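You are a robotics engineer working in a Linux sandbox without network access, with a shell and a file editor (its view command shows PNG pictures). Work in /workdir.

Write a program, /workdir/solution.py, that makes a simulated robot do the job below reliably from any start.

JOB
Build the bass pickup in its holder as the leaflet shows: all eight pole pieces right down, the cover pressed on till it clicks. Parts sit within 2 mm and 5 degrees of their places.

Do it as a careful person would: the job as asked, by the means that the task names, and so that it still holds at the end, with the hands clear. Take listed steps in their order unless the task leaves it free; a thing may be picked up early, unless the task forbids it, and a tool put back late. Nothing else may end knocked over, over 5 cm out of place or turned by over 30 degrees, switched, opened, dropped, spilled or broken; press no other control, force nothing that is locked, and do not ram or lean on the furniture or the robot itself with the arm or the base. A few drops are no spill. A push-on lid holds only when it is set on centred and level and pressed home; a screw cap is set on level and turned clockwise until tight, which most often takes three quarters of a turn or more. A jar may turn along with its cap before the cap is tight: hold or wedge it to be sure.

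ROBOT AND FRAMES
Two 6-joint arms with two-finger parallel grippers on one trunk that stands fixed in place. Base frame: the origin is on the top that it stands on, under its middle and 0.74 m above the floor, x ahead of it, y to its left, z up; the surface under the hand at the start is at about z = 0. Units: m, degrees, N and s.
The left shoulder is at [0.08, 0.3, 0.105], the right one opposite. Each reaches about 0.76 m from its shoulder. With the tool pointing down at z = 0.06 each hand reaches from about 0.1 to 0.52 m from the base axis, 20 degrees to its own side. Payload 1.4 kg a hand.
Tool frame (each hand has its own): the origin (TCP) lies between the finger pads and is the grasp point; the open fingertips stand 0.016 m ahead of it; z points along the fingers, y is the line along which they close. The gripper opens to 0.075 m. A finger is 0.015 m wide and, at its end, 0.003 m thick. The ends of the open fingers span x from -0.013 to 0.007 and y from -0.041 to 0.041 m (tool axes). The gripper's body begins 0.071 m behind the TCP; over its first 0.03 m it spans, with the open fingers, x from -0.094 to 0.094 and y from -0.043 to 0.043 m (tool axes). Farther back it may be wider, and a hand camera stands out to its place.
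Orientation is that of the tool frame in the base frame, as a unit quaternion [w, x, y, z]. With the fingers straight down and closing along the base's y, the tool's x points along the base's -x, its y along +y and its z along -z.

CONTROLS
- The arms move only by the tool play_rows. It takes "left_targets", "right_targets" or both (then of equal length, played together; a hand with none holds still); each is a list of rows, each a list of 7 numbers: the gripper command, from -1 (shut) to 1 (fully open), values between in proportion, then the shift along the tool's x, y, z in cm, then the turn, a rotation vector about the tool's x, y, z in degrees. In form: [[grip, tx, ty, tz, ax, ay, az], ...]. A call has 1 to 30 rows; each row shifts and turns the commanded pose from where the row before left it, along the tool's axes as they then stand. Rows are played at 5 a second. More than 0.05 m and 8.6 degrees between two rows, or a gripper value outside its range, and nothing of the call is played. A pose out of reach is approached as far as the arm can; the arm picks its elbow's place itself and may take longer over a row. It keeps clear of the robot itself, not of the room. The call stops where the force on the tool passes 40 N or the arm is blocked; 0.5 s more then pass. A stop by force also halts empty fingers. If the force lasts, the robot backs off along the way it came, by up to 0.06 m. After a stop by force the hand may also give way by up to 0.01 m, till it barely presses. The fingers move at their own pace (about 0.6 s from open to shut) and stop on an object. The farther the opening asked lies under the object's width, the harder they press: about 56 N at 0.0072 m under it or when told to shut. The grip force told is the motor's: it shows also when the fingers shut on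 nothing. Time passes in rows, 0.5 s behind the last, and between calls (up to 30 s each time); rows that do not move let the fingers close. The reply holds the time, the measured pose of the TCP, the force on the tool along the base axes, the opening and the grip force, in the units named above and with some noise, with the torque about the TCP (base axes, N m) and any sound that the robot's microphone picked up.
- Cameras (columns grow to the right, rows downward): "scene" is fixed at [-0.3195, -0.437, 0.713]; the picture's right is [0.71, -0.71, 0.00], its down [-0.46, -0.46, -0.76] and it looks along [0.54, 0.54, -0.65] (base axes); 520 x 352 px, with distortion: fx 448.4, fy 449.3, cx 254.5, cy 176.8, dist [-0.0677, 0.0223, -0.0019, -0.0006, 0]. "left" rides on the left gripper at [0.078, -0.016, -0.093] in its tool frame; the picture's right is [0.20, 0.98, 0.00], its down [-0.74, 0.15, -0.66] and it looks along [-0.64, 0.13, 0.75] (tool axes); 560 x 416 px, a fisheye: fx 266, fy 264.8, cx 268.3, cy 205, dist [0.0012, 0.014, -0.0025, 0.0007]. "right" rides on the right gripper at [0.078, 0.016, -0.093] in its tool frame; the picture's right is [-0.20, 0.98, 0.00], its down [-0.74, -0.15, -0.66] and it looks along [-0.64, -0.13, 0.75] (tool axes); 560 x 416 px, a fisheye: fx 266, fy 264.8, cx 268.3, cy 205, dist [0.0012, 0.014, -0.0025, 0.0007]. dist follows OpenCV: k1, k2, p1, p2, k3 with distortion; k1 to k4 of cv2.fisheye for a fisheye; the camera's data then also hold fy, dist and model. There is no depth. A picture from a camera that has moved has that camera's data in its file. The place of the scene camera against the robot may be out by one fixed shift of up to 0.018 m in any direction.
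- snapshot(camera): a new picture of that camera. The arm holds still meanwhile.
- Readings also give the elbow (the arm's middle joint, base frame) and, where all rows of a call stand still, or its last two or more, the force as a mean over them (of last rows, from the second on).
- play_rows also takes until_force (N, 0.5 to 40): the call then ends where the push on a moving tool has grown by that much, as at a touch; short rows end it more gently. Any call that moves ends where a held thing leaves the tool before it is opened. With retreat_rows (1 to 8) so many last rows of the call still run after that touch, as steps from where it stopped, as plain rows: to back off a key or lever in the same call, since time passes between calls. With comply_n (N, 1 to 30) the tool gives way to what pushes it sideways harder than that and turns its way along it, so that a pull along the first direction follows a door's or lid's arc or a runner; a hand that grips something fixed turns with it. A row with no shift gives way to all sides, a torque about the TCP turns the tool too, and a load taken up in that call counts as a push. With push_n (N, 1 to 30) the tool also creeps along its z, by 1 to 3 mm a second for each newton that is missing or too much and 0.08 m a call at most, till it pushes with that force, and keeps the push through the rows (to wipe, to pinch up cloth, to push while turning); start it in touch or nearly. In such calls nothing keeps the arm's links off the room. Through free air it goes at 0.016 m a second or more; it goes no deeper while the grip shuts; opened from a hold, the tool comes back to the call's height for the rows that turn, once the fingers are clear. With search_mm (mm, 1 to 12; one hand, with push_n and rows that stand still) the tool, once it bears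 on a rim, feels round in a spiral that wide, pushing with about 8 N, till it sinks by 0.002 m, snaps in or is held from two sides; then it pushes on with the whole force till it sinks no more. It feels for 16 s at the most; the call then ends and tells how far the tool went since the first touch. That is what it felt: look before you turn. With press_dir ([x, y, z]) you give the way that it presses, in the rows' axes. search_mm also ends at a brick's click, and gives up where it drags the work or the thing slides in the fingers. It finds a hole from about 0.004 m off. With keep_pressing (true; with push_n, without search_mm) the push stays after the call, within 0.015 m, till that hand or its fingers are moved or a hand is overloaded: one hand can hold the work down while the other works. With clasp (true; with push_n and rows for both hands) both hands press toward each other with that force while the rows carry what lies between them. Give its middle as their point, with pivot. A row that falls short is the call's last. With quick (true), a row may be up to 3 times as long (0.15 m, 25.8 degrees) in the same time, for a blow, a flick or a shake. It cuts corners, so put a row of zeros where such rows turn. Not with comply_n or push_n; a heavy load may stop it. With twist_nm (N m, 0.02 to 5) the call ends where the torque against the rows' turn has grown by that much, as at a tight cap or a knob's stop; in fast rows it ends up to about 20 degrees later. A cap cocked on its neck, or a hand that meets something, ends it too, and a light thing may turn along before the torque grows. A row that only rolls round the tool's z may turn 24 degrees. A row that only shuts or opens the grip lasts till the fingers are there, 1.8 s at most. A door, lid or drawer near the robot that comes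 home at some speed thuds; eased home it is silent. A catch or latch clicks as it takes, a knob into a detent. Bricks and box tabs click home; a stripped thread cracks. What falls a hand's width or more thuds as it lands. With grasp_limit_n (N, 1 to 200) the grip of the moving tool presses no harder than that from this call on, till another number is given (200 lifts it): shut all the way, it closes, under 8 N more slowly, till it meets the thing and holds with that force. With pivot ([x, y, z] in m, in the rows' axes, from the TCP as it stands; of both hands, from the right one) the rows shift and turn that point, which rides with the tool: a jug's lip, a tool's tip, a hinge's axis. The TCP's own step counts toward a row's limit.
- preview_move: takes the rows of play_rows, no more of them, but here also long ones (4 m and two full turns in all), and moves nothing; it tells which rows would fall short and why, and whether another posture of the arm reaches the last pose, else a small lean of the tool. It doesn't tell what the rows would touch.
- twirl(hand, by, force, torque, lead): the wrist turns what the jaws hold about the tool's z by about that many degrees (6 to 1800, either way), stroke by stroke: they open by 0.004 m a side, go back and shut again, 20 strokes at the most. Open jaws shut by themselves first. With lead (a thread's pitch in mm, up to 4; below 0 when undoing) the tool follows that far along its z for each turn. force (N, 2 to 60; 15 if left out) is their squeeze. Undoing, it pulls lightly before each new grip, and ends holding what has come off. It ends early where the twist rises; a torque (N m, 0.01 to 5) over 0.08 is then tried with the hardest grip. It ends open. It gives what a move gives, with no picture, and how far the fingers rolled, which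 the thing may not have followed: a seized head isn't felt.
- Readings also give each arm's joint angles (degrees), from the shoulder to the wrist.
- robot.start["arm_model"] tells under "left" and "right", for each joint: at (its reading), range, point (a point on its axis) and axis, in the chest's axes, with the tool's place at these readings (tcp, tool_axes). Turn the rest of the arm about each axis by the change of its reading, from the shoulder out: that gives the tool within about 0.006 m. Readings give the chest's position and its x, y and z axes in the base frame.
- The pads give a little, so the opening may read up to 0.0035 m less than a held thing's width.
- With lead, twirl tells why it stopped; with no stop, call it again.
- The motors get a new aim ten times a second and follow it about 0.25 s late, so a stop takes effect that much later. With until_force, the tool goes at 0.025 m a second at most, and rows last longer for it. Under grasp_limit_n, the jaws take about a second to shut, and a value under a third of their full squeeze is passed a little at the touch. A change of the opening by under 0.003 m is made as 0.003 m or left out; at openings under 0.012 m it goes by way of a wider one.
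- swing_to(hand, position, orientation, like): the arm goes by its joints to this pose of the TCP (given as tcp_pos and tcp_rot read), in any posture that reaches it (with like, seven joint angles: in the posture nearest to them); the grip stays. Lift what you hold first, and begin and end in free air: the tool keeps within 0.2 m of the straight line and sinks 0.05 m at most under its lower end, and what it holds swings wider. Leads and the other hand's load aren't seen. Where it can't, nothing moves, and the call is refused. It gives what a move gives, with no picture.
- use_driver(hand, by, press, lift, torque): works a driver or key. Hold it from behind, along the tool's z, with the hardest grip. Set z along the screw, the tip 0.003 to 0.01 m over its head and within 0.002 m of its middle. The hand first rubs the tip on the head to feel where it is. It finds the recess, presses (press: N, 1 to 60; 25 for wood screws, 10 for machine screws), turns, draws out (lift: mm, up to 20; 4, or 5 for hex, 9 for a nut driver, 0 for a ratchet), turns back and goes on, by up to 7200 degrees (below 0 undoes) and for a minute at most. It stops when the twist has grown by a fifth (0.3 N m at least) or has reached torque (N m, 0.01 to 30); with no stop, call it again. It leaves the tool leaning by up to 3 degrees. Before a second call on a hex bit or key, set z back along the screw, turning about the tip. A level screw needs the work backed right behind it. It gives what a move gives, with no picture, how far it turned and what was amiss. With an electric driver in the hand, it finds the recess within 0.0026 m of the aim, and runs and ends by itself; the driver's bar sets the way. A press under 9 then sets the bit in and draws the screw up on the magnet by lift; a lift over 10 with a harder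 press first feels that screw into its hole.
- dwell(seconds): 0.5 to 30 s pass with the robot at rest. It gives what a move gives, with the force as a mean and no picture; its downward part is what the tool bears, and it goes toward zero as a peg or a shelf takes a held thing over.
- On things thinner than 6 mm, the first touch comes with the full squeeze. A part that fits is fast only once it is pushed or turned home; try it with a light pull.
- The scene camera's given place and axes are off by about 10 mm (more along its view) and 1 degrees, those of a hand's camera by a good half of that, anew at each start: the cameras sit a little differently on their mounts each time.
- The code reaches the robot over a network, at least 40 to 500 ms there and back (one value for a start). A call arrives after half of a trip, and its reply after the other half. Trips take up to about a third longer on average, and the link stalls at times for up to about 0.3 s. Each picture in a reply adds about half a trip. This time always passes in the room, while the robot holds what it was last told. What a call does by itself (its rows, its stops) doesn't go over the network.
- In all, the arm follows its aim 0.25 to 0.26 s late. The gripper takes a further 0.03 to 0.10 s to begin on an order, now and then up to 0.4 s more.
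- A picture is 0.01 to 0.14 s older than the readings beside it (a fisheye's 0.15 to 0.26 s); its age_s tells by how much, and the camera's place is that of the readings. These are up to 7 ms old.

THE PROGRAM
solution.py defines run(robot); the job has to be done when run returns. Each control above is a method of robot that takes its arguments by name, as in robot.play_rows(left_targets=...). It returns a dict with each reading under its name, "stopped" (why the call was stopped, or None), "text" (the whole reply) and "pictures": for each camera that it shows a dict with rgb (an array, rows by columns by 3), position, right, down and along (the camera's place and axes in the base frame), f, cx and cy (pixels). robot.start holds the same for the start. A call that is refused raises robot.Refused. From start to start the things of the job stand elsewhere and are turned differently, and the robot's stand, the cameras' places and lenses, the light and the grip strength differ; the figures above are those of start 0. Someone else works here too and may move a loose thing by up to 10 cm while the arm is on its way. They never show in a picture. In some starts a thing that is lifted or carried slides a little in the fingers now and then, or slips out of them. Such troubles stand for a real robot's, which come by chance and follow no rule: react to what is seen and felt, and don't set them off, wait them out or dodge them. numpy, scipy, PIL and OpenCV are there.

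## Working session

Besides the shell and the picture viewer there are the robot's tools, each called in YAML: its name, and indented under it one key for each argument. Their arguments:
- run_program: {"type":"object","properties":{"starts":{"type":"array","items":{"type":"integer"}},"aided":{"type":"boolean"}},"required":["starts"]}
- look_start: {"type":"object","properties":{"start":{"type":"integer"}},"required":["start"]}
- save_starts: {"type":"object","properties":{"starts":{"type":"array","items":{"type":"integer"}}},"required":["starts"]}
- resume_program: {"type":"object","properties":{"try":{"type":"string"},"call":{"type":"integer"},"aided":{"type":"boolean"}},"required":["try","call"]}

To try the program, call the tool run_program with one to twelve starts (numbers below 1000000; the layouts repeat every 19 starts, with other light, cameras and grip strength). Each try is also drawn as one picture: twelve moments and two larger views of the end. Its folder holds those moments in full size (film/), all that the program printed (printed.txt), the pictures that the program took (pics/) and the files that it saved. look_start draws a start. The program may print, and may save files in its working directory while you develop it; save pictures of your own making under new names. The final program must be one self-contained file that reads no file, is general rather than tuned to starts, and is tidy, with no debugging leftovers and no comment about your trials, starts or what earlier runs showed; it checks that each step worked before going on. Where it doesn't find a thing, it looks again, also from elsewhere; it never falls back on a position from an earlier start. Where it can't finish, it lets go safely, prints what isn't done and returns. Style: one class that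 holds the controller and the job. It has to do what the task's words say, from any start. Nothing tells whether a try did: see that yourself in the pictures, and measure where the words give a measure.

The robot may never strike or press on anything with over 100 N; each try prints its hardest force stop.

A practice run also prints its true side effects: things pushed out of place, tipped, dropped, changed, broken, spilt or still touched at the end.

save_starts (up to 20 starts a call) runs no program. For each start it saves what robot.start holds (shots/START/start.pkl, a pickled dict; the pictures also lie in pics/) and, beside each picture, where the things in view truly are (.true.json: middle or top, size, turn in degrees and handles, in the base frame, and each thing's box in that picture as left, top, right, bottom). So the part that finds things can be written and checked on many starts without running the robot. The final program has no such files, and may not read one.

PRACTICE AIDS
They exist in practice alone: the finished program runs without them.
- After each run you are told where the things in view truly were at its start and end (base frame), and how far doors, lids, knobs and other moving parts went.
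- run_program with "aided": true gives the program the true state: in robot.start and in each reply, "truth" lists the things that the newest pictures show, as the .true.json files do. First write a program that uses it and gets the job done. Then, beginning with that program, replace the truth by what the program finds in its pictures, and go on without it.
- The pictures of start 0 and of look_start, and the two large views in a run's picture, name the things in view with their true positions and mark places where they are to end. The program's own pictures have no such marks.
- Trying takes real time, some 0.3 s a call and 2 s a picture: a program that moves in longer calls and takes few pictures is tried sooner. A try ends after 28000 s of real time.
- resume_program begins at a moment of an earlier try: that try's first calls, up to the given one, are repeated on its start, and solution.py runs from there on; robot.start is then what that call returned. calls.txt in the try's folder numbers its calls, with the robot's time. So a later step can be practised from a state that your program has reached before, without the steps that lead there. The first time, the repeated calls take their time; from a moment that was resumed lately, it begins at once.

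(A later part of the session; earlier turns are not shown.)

```bash
cd /workdir; cat src/d_job.py
```

```text
    # ------------------------------------------------------------ choosing a grip

    def strain(self, arm, pose):
        """How awkward a tool pose is for an arm's joints; infinite where it cannot work."""
        joints = self.readings_for(arm, pose)
        margin = joint_margin(joints)
        if margin > 0:
            margin = min(margin, joint_margin(self.readings_for(arm, raised(pose, 0.008))))
        if margin < 2.5 * DEG:
            return np.inf
        stretch = max(0, -20 * DEG - joints[2]) / (14 * DEG)
        return (4 * DEG / margin) ** 2 + stretch ** 2 + 0.4 * joints[5] ** 2 + joints[4] ** 2 + joints[1] ** 2

    @staticmethod
    def lean_cost(arm, lean):
        return ((lean - 5 * DEG) / (12 * DEG)) ** 2 + 0.3 * arm.parked

    def best_turn(self, arm, turns, place, grip, opening, spared, shunned=()):
        """Cost and turn of the best of the ways in which the hand can hold a part at a place."""
        points, best = hand_points(arm.side, opening), (np.inf, 0)
        poses = {spin: place @ level(0, 0, 0, spin) @ grip for spin in turns}
        for cost, spin in sorted((self.strain(arm, pose), spin) for spin, pose in poses.items()):
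            if cost >= best[0]:
                break
            hand = moved(poses[spin], points)
            # The robot keeps clear of itself by its own readings.
            joints = self.readings_for(arm, poses[spin])
            as_read = np.vstack([moved(forward(arm.base, joints - SHOULDER * sweep), points) for sweep in (0, SHOULDER_SWEEP)])
            room = min(self.room(hand, spared), robot_distance(as_read).min() - 0.005)
            if room > 0.001 and hand[:, 2].min() > 0:
                cost += sum(1.5 for pose in shunned if np.linalg.norm(to_twist(inverse(pose) @ poses[spin]) / spread(30, 20)) < 1)
                best = min(best, (cost + 0.004 / room, spin))
        return best

    def plan(self, thing, seats, pose=None, off_middle=0.0):
        """The hand, lean, turn and seat with which a part, standing at pose, is best seated; None if there is no way."""
        pose = self.pose(thing) if pose is None else pose
        how, width, best = HANDLING[thing.name], 2 * thing.kind.size[1], Record(cost=np.inf)
        line = COIL_LINE if any(map(self.is_crowded, seats)) else max(how.grip_line, 0.0005 - pose[2, 3])
        for lean in LEANS:
            grip = frame((off_middle, 0, 0)) @ grip_pose(line, lean)
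            for arm in self.arms:
                cost = self.lean_cost(arm, lean)
                if cost < best.cost:
                    taking, spin = self.best_turn(arm, how.turns, pose, grip, opening_for(width), [thing], self.failed_grips)
                    cost += taking
                for seat in seats:
                    if cost < best.cost:
                        if (arm.name, lean) not in seat.costs:
                            seat.costs[arm.name, lean] = self.seat_turn(arm, seat, grip)[0]
                        if cost + seat.costs[arm.name, lean] < best.cost:
                            best = Record(cost=cost + seat.costs[arm.name, lean], thing=thing, seat=seat, arm=arm,
                                          grip=level(0, 0, 0, spin) @ grip, width=width, depth=thing.kind.size[2] - line)
                            best.lean = lean  #D
        return best if best.cost < np.inf else None

    def seat_turn(self, arm, seat, grip):
        how, width = HANDLING[seat.name], arm.width if arm.held else 2 * KINDS[seat.name].size[1]
        spared = [seat.parent] + self.seated("coil") * (seat.name == "coil") if seat.parent else []
        pose = raised(self.mouth(seat), -how.depth) if seat.parent else seat.offset
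        return self.best_turn(arm, how.turns, pose, grip, width + 0.004, spared)

    def standing(self, name):
        return [thing for thing in self.named(name) if not thing.seat and not thing.fallen]

    def choose(self, seats):
        """The easiest plan over all loose parts, unless one is so awkward that it should have the choice of seats."""
        for seat in seats:
            seat.costs = {}
        plans = [self.plan(thing, seats) for thing in self.standing(seats[0].name)]
        plans = sorted(filter(None, plans), key=lambda plan: plan.cost)
        return (plans[-1] if plans[-1].cost > 5 and not self.failed_grips else plans[0]) if plans else None

    def free_spots(self, name):
        """Clear places on the table, as seats without a parent; those between the arms come first."""
        spots = [level(x, y, 0, yaw) for x in np.arange(0.16, 0.41, 0.04) for y in np.arange(-0.32, 0.33, 0.04) for yaw in (0, np.pi / 2)]
        spots.sort(key=lambda spot: np.linalg.norm(spot[:2, 3] - (0.25, 0)))
        return (self.new_seat(name, None, spot) for spot in spots if self.is_free(name, spot))

    def is_free(self, name, spot):
        covered = (abs(moved(inverse(spot), MIDDLE)[..., :2]) < KINDS[name].size[:2] + 0.015).all(2)
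        return self.searched[covered].all() and self.room(moved(spot, body_points(name))) > 0.025

    def relay(self, seats):
        """A plan that takes a part to a place from which it can be seated, by the other hand or with another grip."""
        for thing in self.standing(seats[0].name):
            if thing.name != "plate":
                ends = max(0, thing.kind.size[0] - 0.017) * np.array([1, -1])
                spots = (spot for spot in islice(self.free_spots(thing.name), 30) if self.plan(thing, seats, spot.offset))
                spots = list(islice(spots, 6))
                plans = filter(None, (self.plan(thing, spots, off_middle=shift) for shift in {0, *ends}))
                if plan := min(plans, key=lambda plan: plan.cost, default=None):
                    return plan
        return None

    def rescue(self, thing, seats):
        """A plan that takes a fallen part: the plate to its seat, any other to be stood up on the table."""
        pose, best = self.pose(thing), Record(cost=np.inf)
        shifts = {0, *max(0, thing.kind.size[0] - 0.025) * np.array([1, -1])}
        for (place, width), line, lean, shift in product(ways_across(thing.name, pose), RESCUE_LINES, RESCUE_LEANS, shifts):
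            hold = frame((shift, 0, 0)) @ grip_pose(line, lean)
            for arm, spin in product(self.arms, HALF_TURNS):
                grip = inverse(pose) @ place @ level(0, 0, 0, spin) @ hold
                cost = 500 * (line - RESCUE_LINES[0]) + 40 * abs(shift) + 3 * lean ** 2 + min(overlean(grip) / (8 * DEG), 3) ** 2
                if cost < best.cost:
                    cost += self.best_turn(arm, [spin], place, hold, opening_for(width), [thing], self.failed_grips)[0]
                if cost < best.cost and thing.name == "plate":
                    cost += self.seat_turn(arm, seats[0], grip)[0]
                if cost < best.cost:
                    top = moved(inverse(place) @ pose, body_points(thing.name))[:, 2].max()
                    best = Record(cost=cost, thing=thing, seat=seats[0] if thing.name == "plate" else None, arm=arm,
                                  grip=grip, width=width, depth=top - line)
                    best.lean, best.line = lean, line  #D
        dbg('say', 'rescue', best.cost, getattr(best, 'line', 0) * 1000)
        return best if best.cost < np.inf else None

    @staticmethod
    def new_seat(name, parent, offset):
        return Record(name=name, parent=parent, offset=offset, costs={})

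    def seat_pose(self, seat):
        return self.pose(seat.parent) @ seat.offset if seat.parent else seat.offset

    def is_crowded(self, seat):
        return bool(seat and seat.name == "coil" and seat.parent and self.seated("coil"))

    def mouth(self, seat):
        """The pose in which a part begins to go into its seat."""
        roll = -np.sign(seat.offset[1, 3]) * COIL_ROLL if self.is_crowded(seat) else 0
        return raised(self.seat_pose(seat), HANDLING[seat.name].entry) @ frame(axes=turn(0, roll))

    # ------------------------------------------------------------ taking and seating

    def forget(self, thing):
        if thing.arm:
            thing.arm.held = None
        self.things = [other for other in self.things if other is not thing]

    def lose(self, thing):
        """Forgets a thing that is not where it was thought to be, and notes where to look for it."""
        self.last_place = moved(self.pose(thing), thing.kind.size * (0, 0, 0.5))
        self.losses[thing.name].append(self.last_place)
        self.forget(thing)

    def reach_round(self, plan, goal):
        """Brings the open fingers down to goal, past the top of a part; tells whether they got there."""
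        arm, name = plan.arm, plan.thing.name
        entering = moved(inverse(goal) @ self.tool_at(arm, self.over(arm, goal, plan.depth + 0.002)), FINGERTIP)
        # Near the stand the shoulder alone would come down too aslant and land a finger on the part.
        straight = (opening_for(plan.width) - plan.width) / 2 - abs(entering[1]) < 0.0042
        stop = frame(-goal[:3, 2] * plan.depth * straight) @ goal
        self.go_to(arm, self.over(arm, stop, plan.depth - stop[2, 3] + goal[2, 3] + HOVER))
        if self.settle(arm, stop, PINCH, spread(1.0, (1.5, 1.5, 10 if name == "pole" and not plan.thing.fallen else 2)), 0) > 4.5:
            raise InterruptedError(f"the fingers cannot be lined up with the {name}")
        if straight:
            self.go_to(arm, self.over(arm, goal, 0))
            dbg('say', 'straight down', self.on_arrival(arm, goal, PINCH)[1] / spread(1, 1), self.height_over(arm, goal, PINCH) * 1000)
        tolerance = 0.001 if self.is_crowded(plan.seat) or plan.thing.fallen else 0.0017
        return abs(self.height_over(arm, goal, PINCH)) < tolerance or self.lower(arm, goal, PINCH, tolerance)

    def take(self, plan):
        thing, arm, opening = plan.thing, plan.arm, opening_for(plan.width)

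        def goal():
            return self.pose(thing) @ plan.grip
        arm.grip, arm.width, planned = 2 * opening / FULL_OPENING - 1, plan.width, goal()
        self.failed_grips.append(planned)
        self.travel(arm, self.above(arm, planned, 0.045))
        if id(thing) not in self.look(arm).fits and not thing.fallen:
            self.lose(thing)
            raise InterruptedError(f"the {thing.name} is gone")
        if (np.linalg.norm(goal()[:3, 3] - planned[:3, 3]) > 0.012
                or self.room(moved(goal(), hand_points(arm.side, opening)), [thing]) < 0.0005):
            raise InterruptedError(f"the {thing.name} needs another grip")
        if not self.reach_round(plan, goal()) and not thing.fallen:
            self.loosen(thing, spread((2, 2, 0), (0, 0, 2)))
            raise InterruptedError(f"the fingers did not get round the {thing.name}")
        dbg('say', 'lowered, left', self.height_over(arm, goal(), PINCH) * 1000)
        self.set_grip(arm, 0, grasp_limit_n=200 if thing.name == "cover" else 40)
        if not self.has_hold(arm):
            self.set_grip(arm, opening)
            self.lose(thing)
            raise InterruptedError(f"the fingers missed the {thing.name}")
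        if thing.name == "plate" and self.rest is None and self.pose(thing)[2, 3] > 0.01 and not thing.fallen:
            self.rest = level(*self.pose(thing)[:2, 3], 0, yaw_of(self.pose(thing)))
        if plan.seat:
            self.note_grip(plan)
        else:
            self.rebase(thing, arm)
        self.rise(arm, 0.015)
        if planned[2, 3] > 0.018 and thing.name == "pole":
            for other in self.named("block") + [pole for pole in self.standing("pole") if not pole.arm and self.pose(pole)[2, 3] > 0.002]:
                self.loosen(other, spread((1, 1, 0), (0, 0, 0.7 * (other.name == "block"))))

    def note_grip(self, plan):
        """The fingers have lined a part up between them."""
        thing, arm = plan.thing, plan.arm
        across = (inverse(self.pose(thing)) @ self.tool(arm))[:3, 1]
        spin = np.arctan2(-across[0], across[1])
        self.rebase(thing, arm, spin if thing.name == "pole" else np.pi * round(spin / np.pi))
        held, thing.fallen = self.own_pose(thing), False
        dbg('say', 'in hand', held[:3, 3] * 1000, to_twist(frame(axes=DOWN) @ held)[3:] / DEG, 'opening', arm.opening)
        aligned = frame(held[:3, 3] * (1, 0, 1), turn(1, np.arctan2(held[0, 2], held[2, 2])))
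        self.loosen(thing, spread((0.3, 5, 0.3), (5, 0.5, 5)))
        self.pin(thing, aligned, spread((1e3, 0.25, 1e3), (0.3, 1e3, 0.3)))

    def insert(self, thing, seat):
        """Leads a held part into its seat; where it bears on a rim instead, aims a little to each side in turn."""
        arm, how, aim = thing.arm, HANDLING[thing.name], np.eye(4)
        spin, overhang = self.seat_turn(arm, seat, inverse(self.own_pose(thing)))[1], self.own_pose(thing)[2, 3]

        def goal():
            return self.mouth(seat) @ level(0, 0, 0, spin) @ aim @ inverse(self.own_pose(thing))

        def foot():
            return self.own_pose(thing)[:3, 3]

        def depth():
            return -self.height_over(arm, goal(), foot())
        self.travel(arm, self.above(arm, goal(), 0.025))
        self.allow_slide(thing, (0.5, 0.5, 0.5))
        self.look(arm)
        self.go_to(arm, self.over(arm, goal(), HOVER))
        for offset in AIM_OFFSETS:
            aim[:3, 3] = offset * how.tolerance[0]
            self.settle(arm, goal(), foot(), 2.5 * how.tolerance, 0.002)
            self.look(arm)
            self.settle(arm, goal(), foot(), how.tolerance, 0.002)
            self.touch(arm, goal(), foot())
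            dbg('say', 'touch: depth', depth() * 1000, 'miss', self.on_arrival(arm, goal(), foot())[1] / spread(1, 1), 'force', arm.force)
            self.press(arm, foot(), SEATING_PUSH)
            dbg('say', 'pressed: depth', (moved(goal(), foot()) - moved(self.tool(arm), foot())) * 1000, 'force', arm.force)
            # A part that seems to have slid down in the fingers is led in deeper by as much, in case it has not.
            slid = max(0, foot()[2] - overhang)
            way_in = min(how.depth + slid, how.entry)
            if how.caught < depth() < way_in - 0.0015:
                self.press(arm, foot(), SEATING_PUSH, way_in - depth())
                dbg('say', 'pressed: depth', (moved(goal(), foot()) - moved(self.tool(arm), foot())) * 1000, 'slid', slid * 1000)
            if depth() > min(how.caught + slid, how.entry - 0.0012):
                break
            self.rise(arm, 0.005 + depth())
            self.allow_slide(thing, (0.5, 0.5, 1.2))
        else:
            raise InterruptedError(f"the {thing.name} does not go in")
        if thing.name == "cover" and depth() > how.depth - 0.0015:
            self.press_till_click(arm, foot())
        self.let_go(thing, seat, spin)

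    def clicked(self):
        return "snap" in self.heard or "click" in self.heard

    def press_till_click(self, arm, point):
        for force in CLICK_PUSHES:
            if not self.clicked():
                self.press(arm, point, force)
                dbg('say', 'pressed:', force, moved(self.tool(arm), point) * 1000, 'force', arm.force)

    def tamp(self, thing):
        """Presses on the middle of a seated part with the shut fingertips; gives how far it stands proud."""
        top, options = raised(self.seat_pose(thing.seat), thing.kind.size[2]), []
        for lean in LEANS:
            tip = np.array([0.005 if lean > 0 else -0.002, 0, 0.016])
            grip = hand_pose((0, 0, 0.002 * abs(np.sin(lean))), 0, lean) @ frame(-tip)
            for arm in self.arms:
                cost, spin = self.best_turn(arm, ANY_TURN, raised(top, 0.002), grip, 0, [thing])
                options.append(Record(cost=cost + self.lean_cost(arm, lean), arm=arm, tip=tip, grip=level(0, 0, 0, spin) @ grip))
        best = min(options, key=lambda option: option.cost)
        arm, tip = best.arm, best.tip
        if best.cost == np.inf:
            raise RuntimeError(f"the {thing.name} cannot be pressed down")

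        def goal():
            return raised(self.seat_pose(thing.seat), thing.kind.size[2]) @ best.grip
        if self.height_over(arm, goal(), tip) < 0.008:
            self.travel(arm, self.above(arm, goal(), 0.04))
        self.set_grip(arm, 0, grasp_limit_n=40)
        self.travel(arm, self.above(arm, goal(), 0.03))
        self.look(arm)
        self.go_to(arm, self.over(arm, goal(), 0.012))
        self.settle(arm, goal(), tip, spread(1.2, (3, 3, 20)), 0)
        self.touch(arm, goal(), tip)
        self.press(arm, tip, SEATING_PUSH)
        dbg('say', 'tamp', arm.name, (moved(self.tool(arm), tip) - moved(goal(), tip)) * 1000, 'force', arm.force)
        if thing.name == "cover":
            self.press_till_click(arm, tip)
            self.press(arm, tip, SEATING_PUSH)
        proud = self.height_over(arm, goal(), tip) + TIP_GIVE
        self.ease(arm)
        self.rise(arm, 0.022)
        return proud

    def check_seat(self, arm, thing):
        """Makes sure that a part is right down: by sight or, failing that, by touch; the cover by its click."""
        seen = id(thing) in self.look(arm).fits
        proud = self.pose(thing)[2, 3] - self.seat_pose(thing.seat)[2, 3]
        dbg('say', 'seated', seen, (self.pose(thing) - self.seat_pose(thing.seat))[:3, 3] * 1000)
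        if not (self.clicked() if thing.name == "cover" else seen and abs(proud) < 0.0013) and not self.feels_seated(thing):
            self.lose(thing)
            raise InterruptedError(f"the {thing.name} is not right down in its seat")

    def feels_seated(self, thing):
        proud = self.tamp(thing)
        dbg('say', 'proud', proud * 1000)
        return self.clicked() if thing.name == "cover" else abs(proud) < 0.002

    def let_go(self, thing, seat, spin):
        arm = thing.arm
        self.ease(arm)
        self.rebase(thing, None)
        self.set_grip(arm, arm.width + 0.005 if seat.parent else opening_for(arm.width))
        self.loosen(thing, spread((1, 1, 10), (2, 2, 2)))
        if seat.parent:
            thing.seat = seat
            self.pin(thing, seat.offset @ level(0, 0, 0, spin),
                     spread((0.3, 0.3, 1.0), (0.5, 0.3, 0.4 if thing.name != "pole" else 1e3)), seat.parent)
        else:
            self.pin(thing, seat.offset @ level(0, 0, 0, spin), spread((1e3, 1e3, 0.15), (0.15, 0.15, 1e3)))
        self.rise(arm, 0.022)

    def tip_off(self, thing):
        """Lets a leaning part tip onto its foot and draws the fingers out from under it."""
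        arm = thing.arm
        self.ease(arm)
        self.lose(thing)
        self.set_grip(arm, arm.width + 0.006)
        self.go_to(arm, self.over(arm, self.tool(arm) @ frame((0, 0, -0.035)), 0))

    def set_down(self, thing, *spots):
        """Stands a held part on the first of some spots, or else of the free ones, that the hand can reach."""
        arm, grip, foot = thing.arm, inverse(self.own_pose(thing)), self.own_pose(thing)[:3, 3]
        if thing.fallen:
            grip, foot = righted(thing.name, grip, hand_points(arm.side, arm.width + 0.004)) @ grip, PINCH
        if thing.name == "plate" and self.rest is not None:
            spots = [self.new_seat("plate", None, raised(self.rest, REST_SIZE[2]))]
        for spot in chain(spots, self.free_spots(thing.name)):
            cost, spin = self.seat_turn(arm, spot, grip)
            if cost < np.inf:
                goal = spot.offset @ level(0, 0, 0, spin) @ grip
                self.travel(arm, self.over(arm, goal, 0.01))
                self.touch(arm, goal, foot)
                self.press(arm, foot, 4)
                dbg('say', 'set down: height', self.height_over(arm, goal, foot) * 1000, 'tilt', np.arccos(abs(self.pose(thing)[2, 2])) / DEG, spot.offset[:2, 3], cost)
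                if thing.fallen:
                    return self.tip_off(thing)
                self.let_go(thing, spot, spin)
                return self.look(arm)
        raise RuntimeError(f"there is no free place for the {thing.name}")

    def recover(self, seats):
        """Looks for a part where it was lost; it may stand, lie anyhow, or have dropped into a seat."""
        name, shots, self.recoveries = seats[0].name, [], self.recoveries + 1
        place, known = self.losses[name].pop(), len(self.named(name))
        for arm, pose in self.views_of(place):
            shots.append(self.view(arm, pose))
            if len(self.named(name)) > known:
                return
        pose = self.find_fallen(shots, name, place)
        thing = self.add_thing(name, frame(place))
        if pose is not None:
            self.set_pose(thing, pose, spread(1.5, (4, 4, 0.01 if name == "pole" else 3)))
            thing.fallen, place = True, pose[:3, 3]
            if self.rescue(thing, seats):
                return
        seat = min(seats, key=lambda seat: np.linalg.norm(self.seat_pose(seat)[:2, 3] - place[:2]))
        if np.linalg.norm(self.seat_pose(seat)[:2, 3] - place[:2]) < (0.02 if pose is None else 0.005):
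            self.set_pose(thing, self.seat_pose(seat), spread(1, 1))
            thing.seat, thing.fallen, self.heard = seat, False, ""
            if not self.feels_seated(thing):
                self.forget(thing)
        elif pose is None:
            self.forget(thing)

    def next_plan(self, seats):
        """Fallen parts come first, since they may lie in the way."""
        rescues = (self.rescue(thing, seats) for thing in self.named(seats[0].name) if thing.fallen)
        return next(filter(None, rescues), None) or self.choose(seats) or self.relay(seats)

    def fill(self, seats):
        """Puts a part on each of some seats."""
        name, setbacks = seats[0].name, 0
        while seats := [seat for seat in seats if not any(thing.seat is seat for thing in self.things)]:
            try:
                for arm in self.arms:
                    if arm.held:
                        self.set_down(arm.held)
                if self.losses[name] and len(self.named(name)) < KINDS[name].count and self.recoveries < RECOVERIES:
                    self.recover(seats)
                    continue
                plan = self.search(name, lambda: self.next_plan(seats))
                dbg('say', '=== fill', plan.thing.name, plan.arm.name, 'lean', plan.lean / DEG, 'cost', plan.cost, self.pose(plan.thing)[:3, 3], plan.seat and self.seat_pose(plan.seat)[:3, 3])
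                self.heard = ""
                self.take(plan)
                if not plan.seat or not plan.seat.parent:
                    self.set_down(plan.thing, *filter(None, [plan.seat]))
                    raise InterruptedError(f"a {name} had to be set down elsewhere first")
                self.insert(plan.thing, plan.seat)
                self.check_seat(plan.arm, plan.thing)
                self.failed_grips.pop()
                setbacks = 0
            except InterruptedError as setback:
                dbg('say', 'SETBACK', setback)
                setbacks += 1
                if setbacks > 7:
                    raise RuntimeError(str(setback)) from setback
                print(f"Going on after a setback: {setback}.")
            dbg('checkpoint', self)

    # ------------------------------------------------------------ looking around

    def view(self, arm, pose, opening=0.02):
        arm.grip = 2 * opening / FULL_OPENING - 1
        try:
            self.travel(arm, backward(arm.base, pose))
        except InterruptedError as setback:
            print(f"Looking from where the hand has got to: {setback}.")
        return self.look(arm)

    def lookouts(self, place):
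        """The hands and poses from which the table is searched, nearest to a place first."""
        views = [(arm, lookout(arm.side, *view)) for arm in self.arms for view in SURVEY + MORE_VIEWS]
        return sorted(views, key=lambda view: np.linalg.norm(view[1][:2, 3] - place[:2]))

    def views_of(self, place):
        """A view from right over a place, if there is one, and three from near by."""
        spot, hover = frame((*place[:2], 0)), hand_pose((0.02, 0, 0.115), 0, 5 * DEG)
        options = [(*self.best_turn(arm, ANY_TURN, spot, hover, 0.02, []), arm) for arm in self.arms]
        cost, spin, arm = min(options, key=lambda option: option[0] + option[2].parked)
        views = [(arm, spot @ level(0, 0, 0, spin) @ hover)] if cost < np.inf else []
        return views + sorted(self.lookouts(place)[:3], key=lambda view: view[0] is not arm)

    def survey(self):
        for arm in self.arms:
            self.swing(arm, backward(arm.base, hand_pose((0.33, 0.29 * arm.side, 0.12))))
        for arm in self.arms[::-1]:
            for view, opening in zip(SURVEY, (FULL_OPENING, 0.04, 0.02, 0.02)):
                self.view(arm, lookout(arm.side, *view), opening)
        dbg('say', 'survey', [thing.name for thing in self.things])
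        dbg('checkpoint', self)

    def search(self, name, find):
        """Looks from more and more places till find gives something, first near the place where a thing was lost."""
        views = self.lookouts(self.last_place)
        views = views[:3] + sorted(views[3:], key=lambda pair: pair[0] is not views[2][0])
        while not (found := find()):
            if not views:
                raise RuntimeError(f"no {name} was found within reach")
            self.view(*views.pop(0))
        return found

    # ------------------------------------------------------------ the job

    def seated(self, name):
        return [thing for thing in self.named(name) if thing.seat]

    def seats_on(self, parent, name, places):
        taken = [thing.seat.offset[:3, 3] for thing in self.seated(name) if thing.seat.parent is parent]  #D
        places = [place for place in places if not any(np.allclose(place, other) for other in taken)]  #D
        return [self.new_seat(name, parent, frame(place)) for place in places]

    def build(self):
        if not self.things:  #D
            self.survey()  #D
        holder = self.search("holder", lambda: self.named("holder"))[0]
        self.fill(self.seats_on(holder, "plate", [(0, 0, NEST_FLOOR)]))
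        plate = self.seated("plate")[0]
        self.fill(self.seats_on(plate, "coil", [(0, y, plate.kind.size[2]) for y in (-ROW, ROW)]))
        for coil in sorted(self.seated("coil"), key=lambda coil: self.pose(coil)[0, 3]):
            self.fill(self.seats_on(coil, "pole", [(x, 0, 0) for x in np.arange(-1.5, 2) * PITCH]))
        self.fill(self.seats_on(plate, "cover", [(0, 0, plate.kind.size[2])]))

    def withdraw(self, arm):
        """Puts down what a hand still holds and takes the hand clear."""
        if arm.held:
            self.set_down(arm.held)
        if not arm.parked:
            self.park(arm)

    def work(self):
        troubles = RuntimeError, InterruptedError, self.robot.Refused
        try:
            self.build()
            print("Done: all parts are seated and the cover has clicked.")
        except troubles as trouble:
            dbg('say', 'GIVE UP', trouble)
            left = {name: KINDS[name].count - len(self.seated(name)) for name in HANDLING}
            print(f"Giving up: {trouble}. Not done:", *[f"{count} x {name}," for name, count in left.items() if count], "the cover's click.")
        for arm in self.arms * 2:
            try:
                self.withdraw(arm)
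            except troubles as trouble:
                print(f"The {arm.name} hand is not clear yet: {trouble}.")


def run(robot):
    PickupBuilder(robot).work()
```

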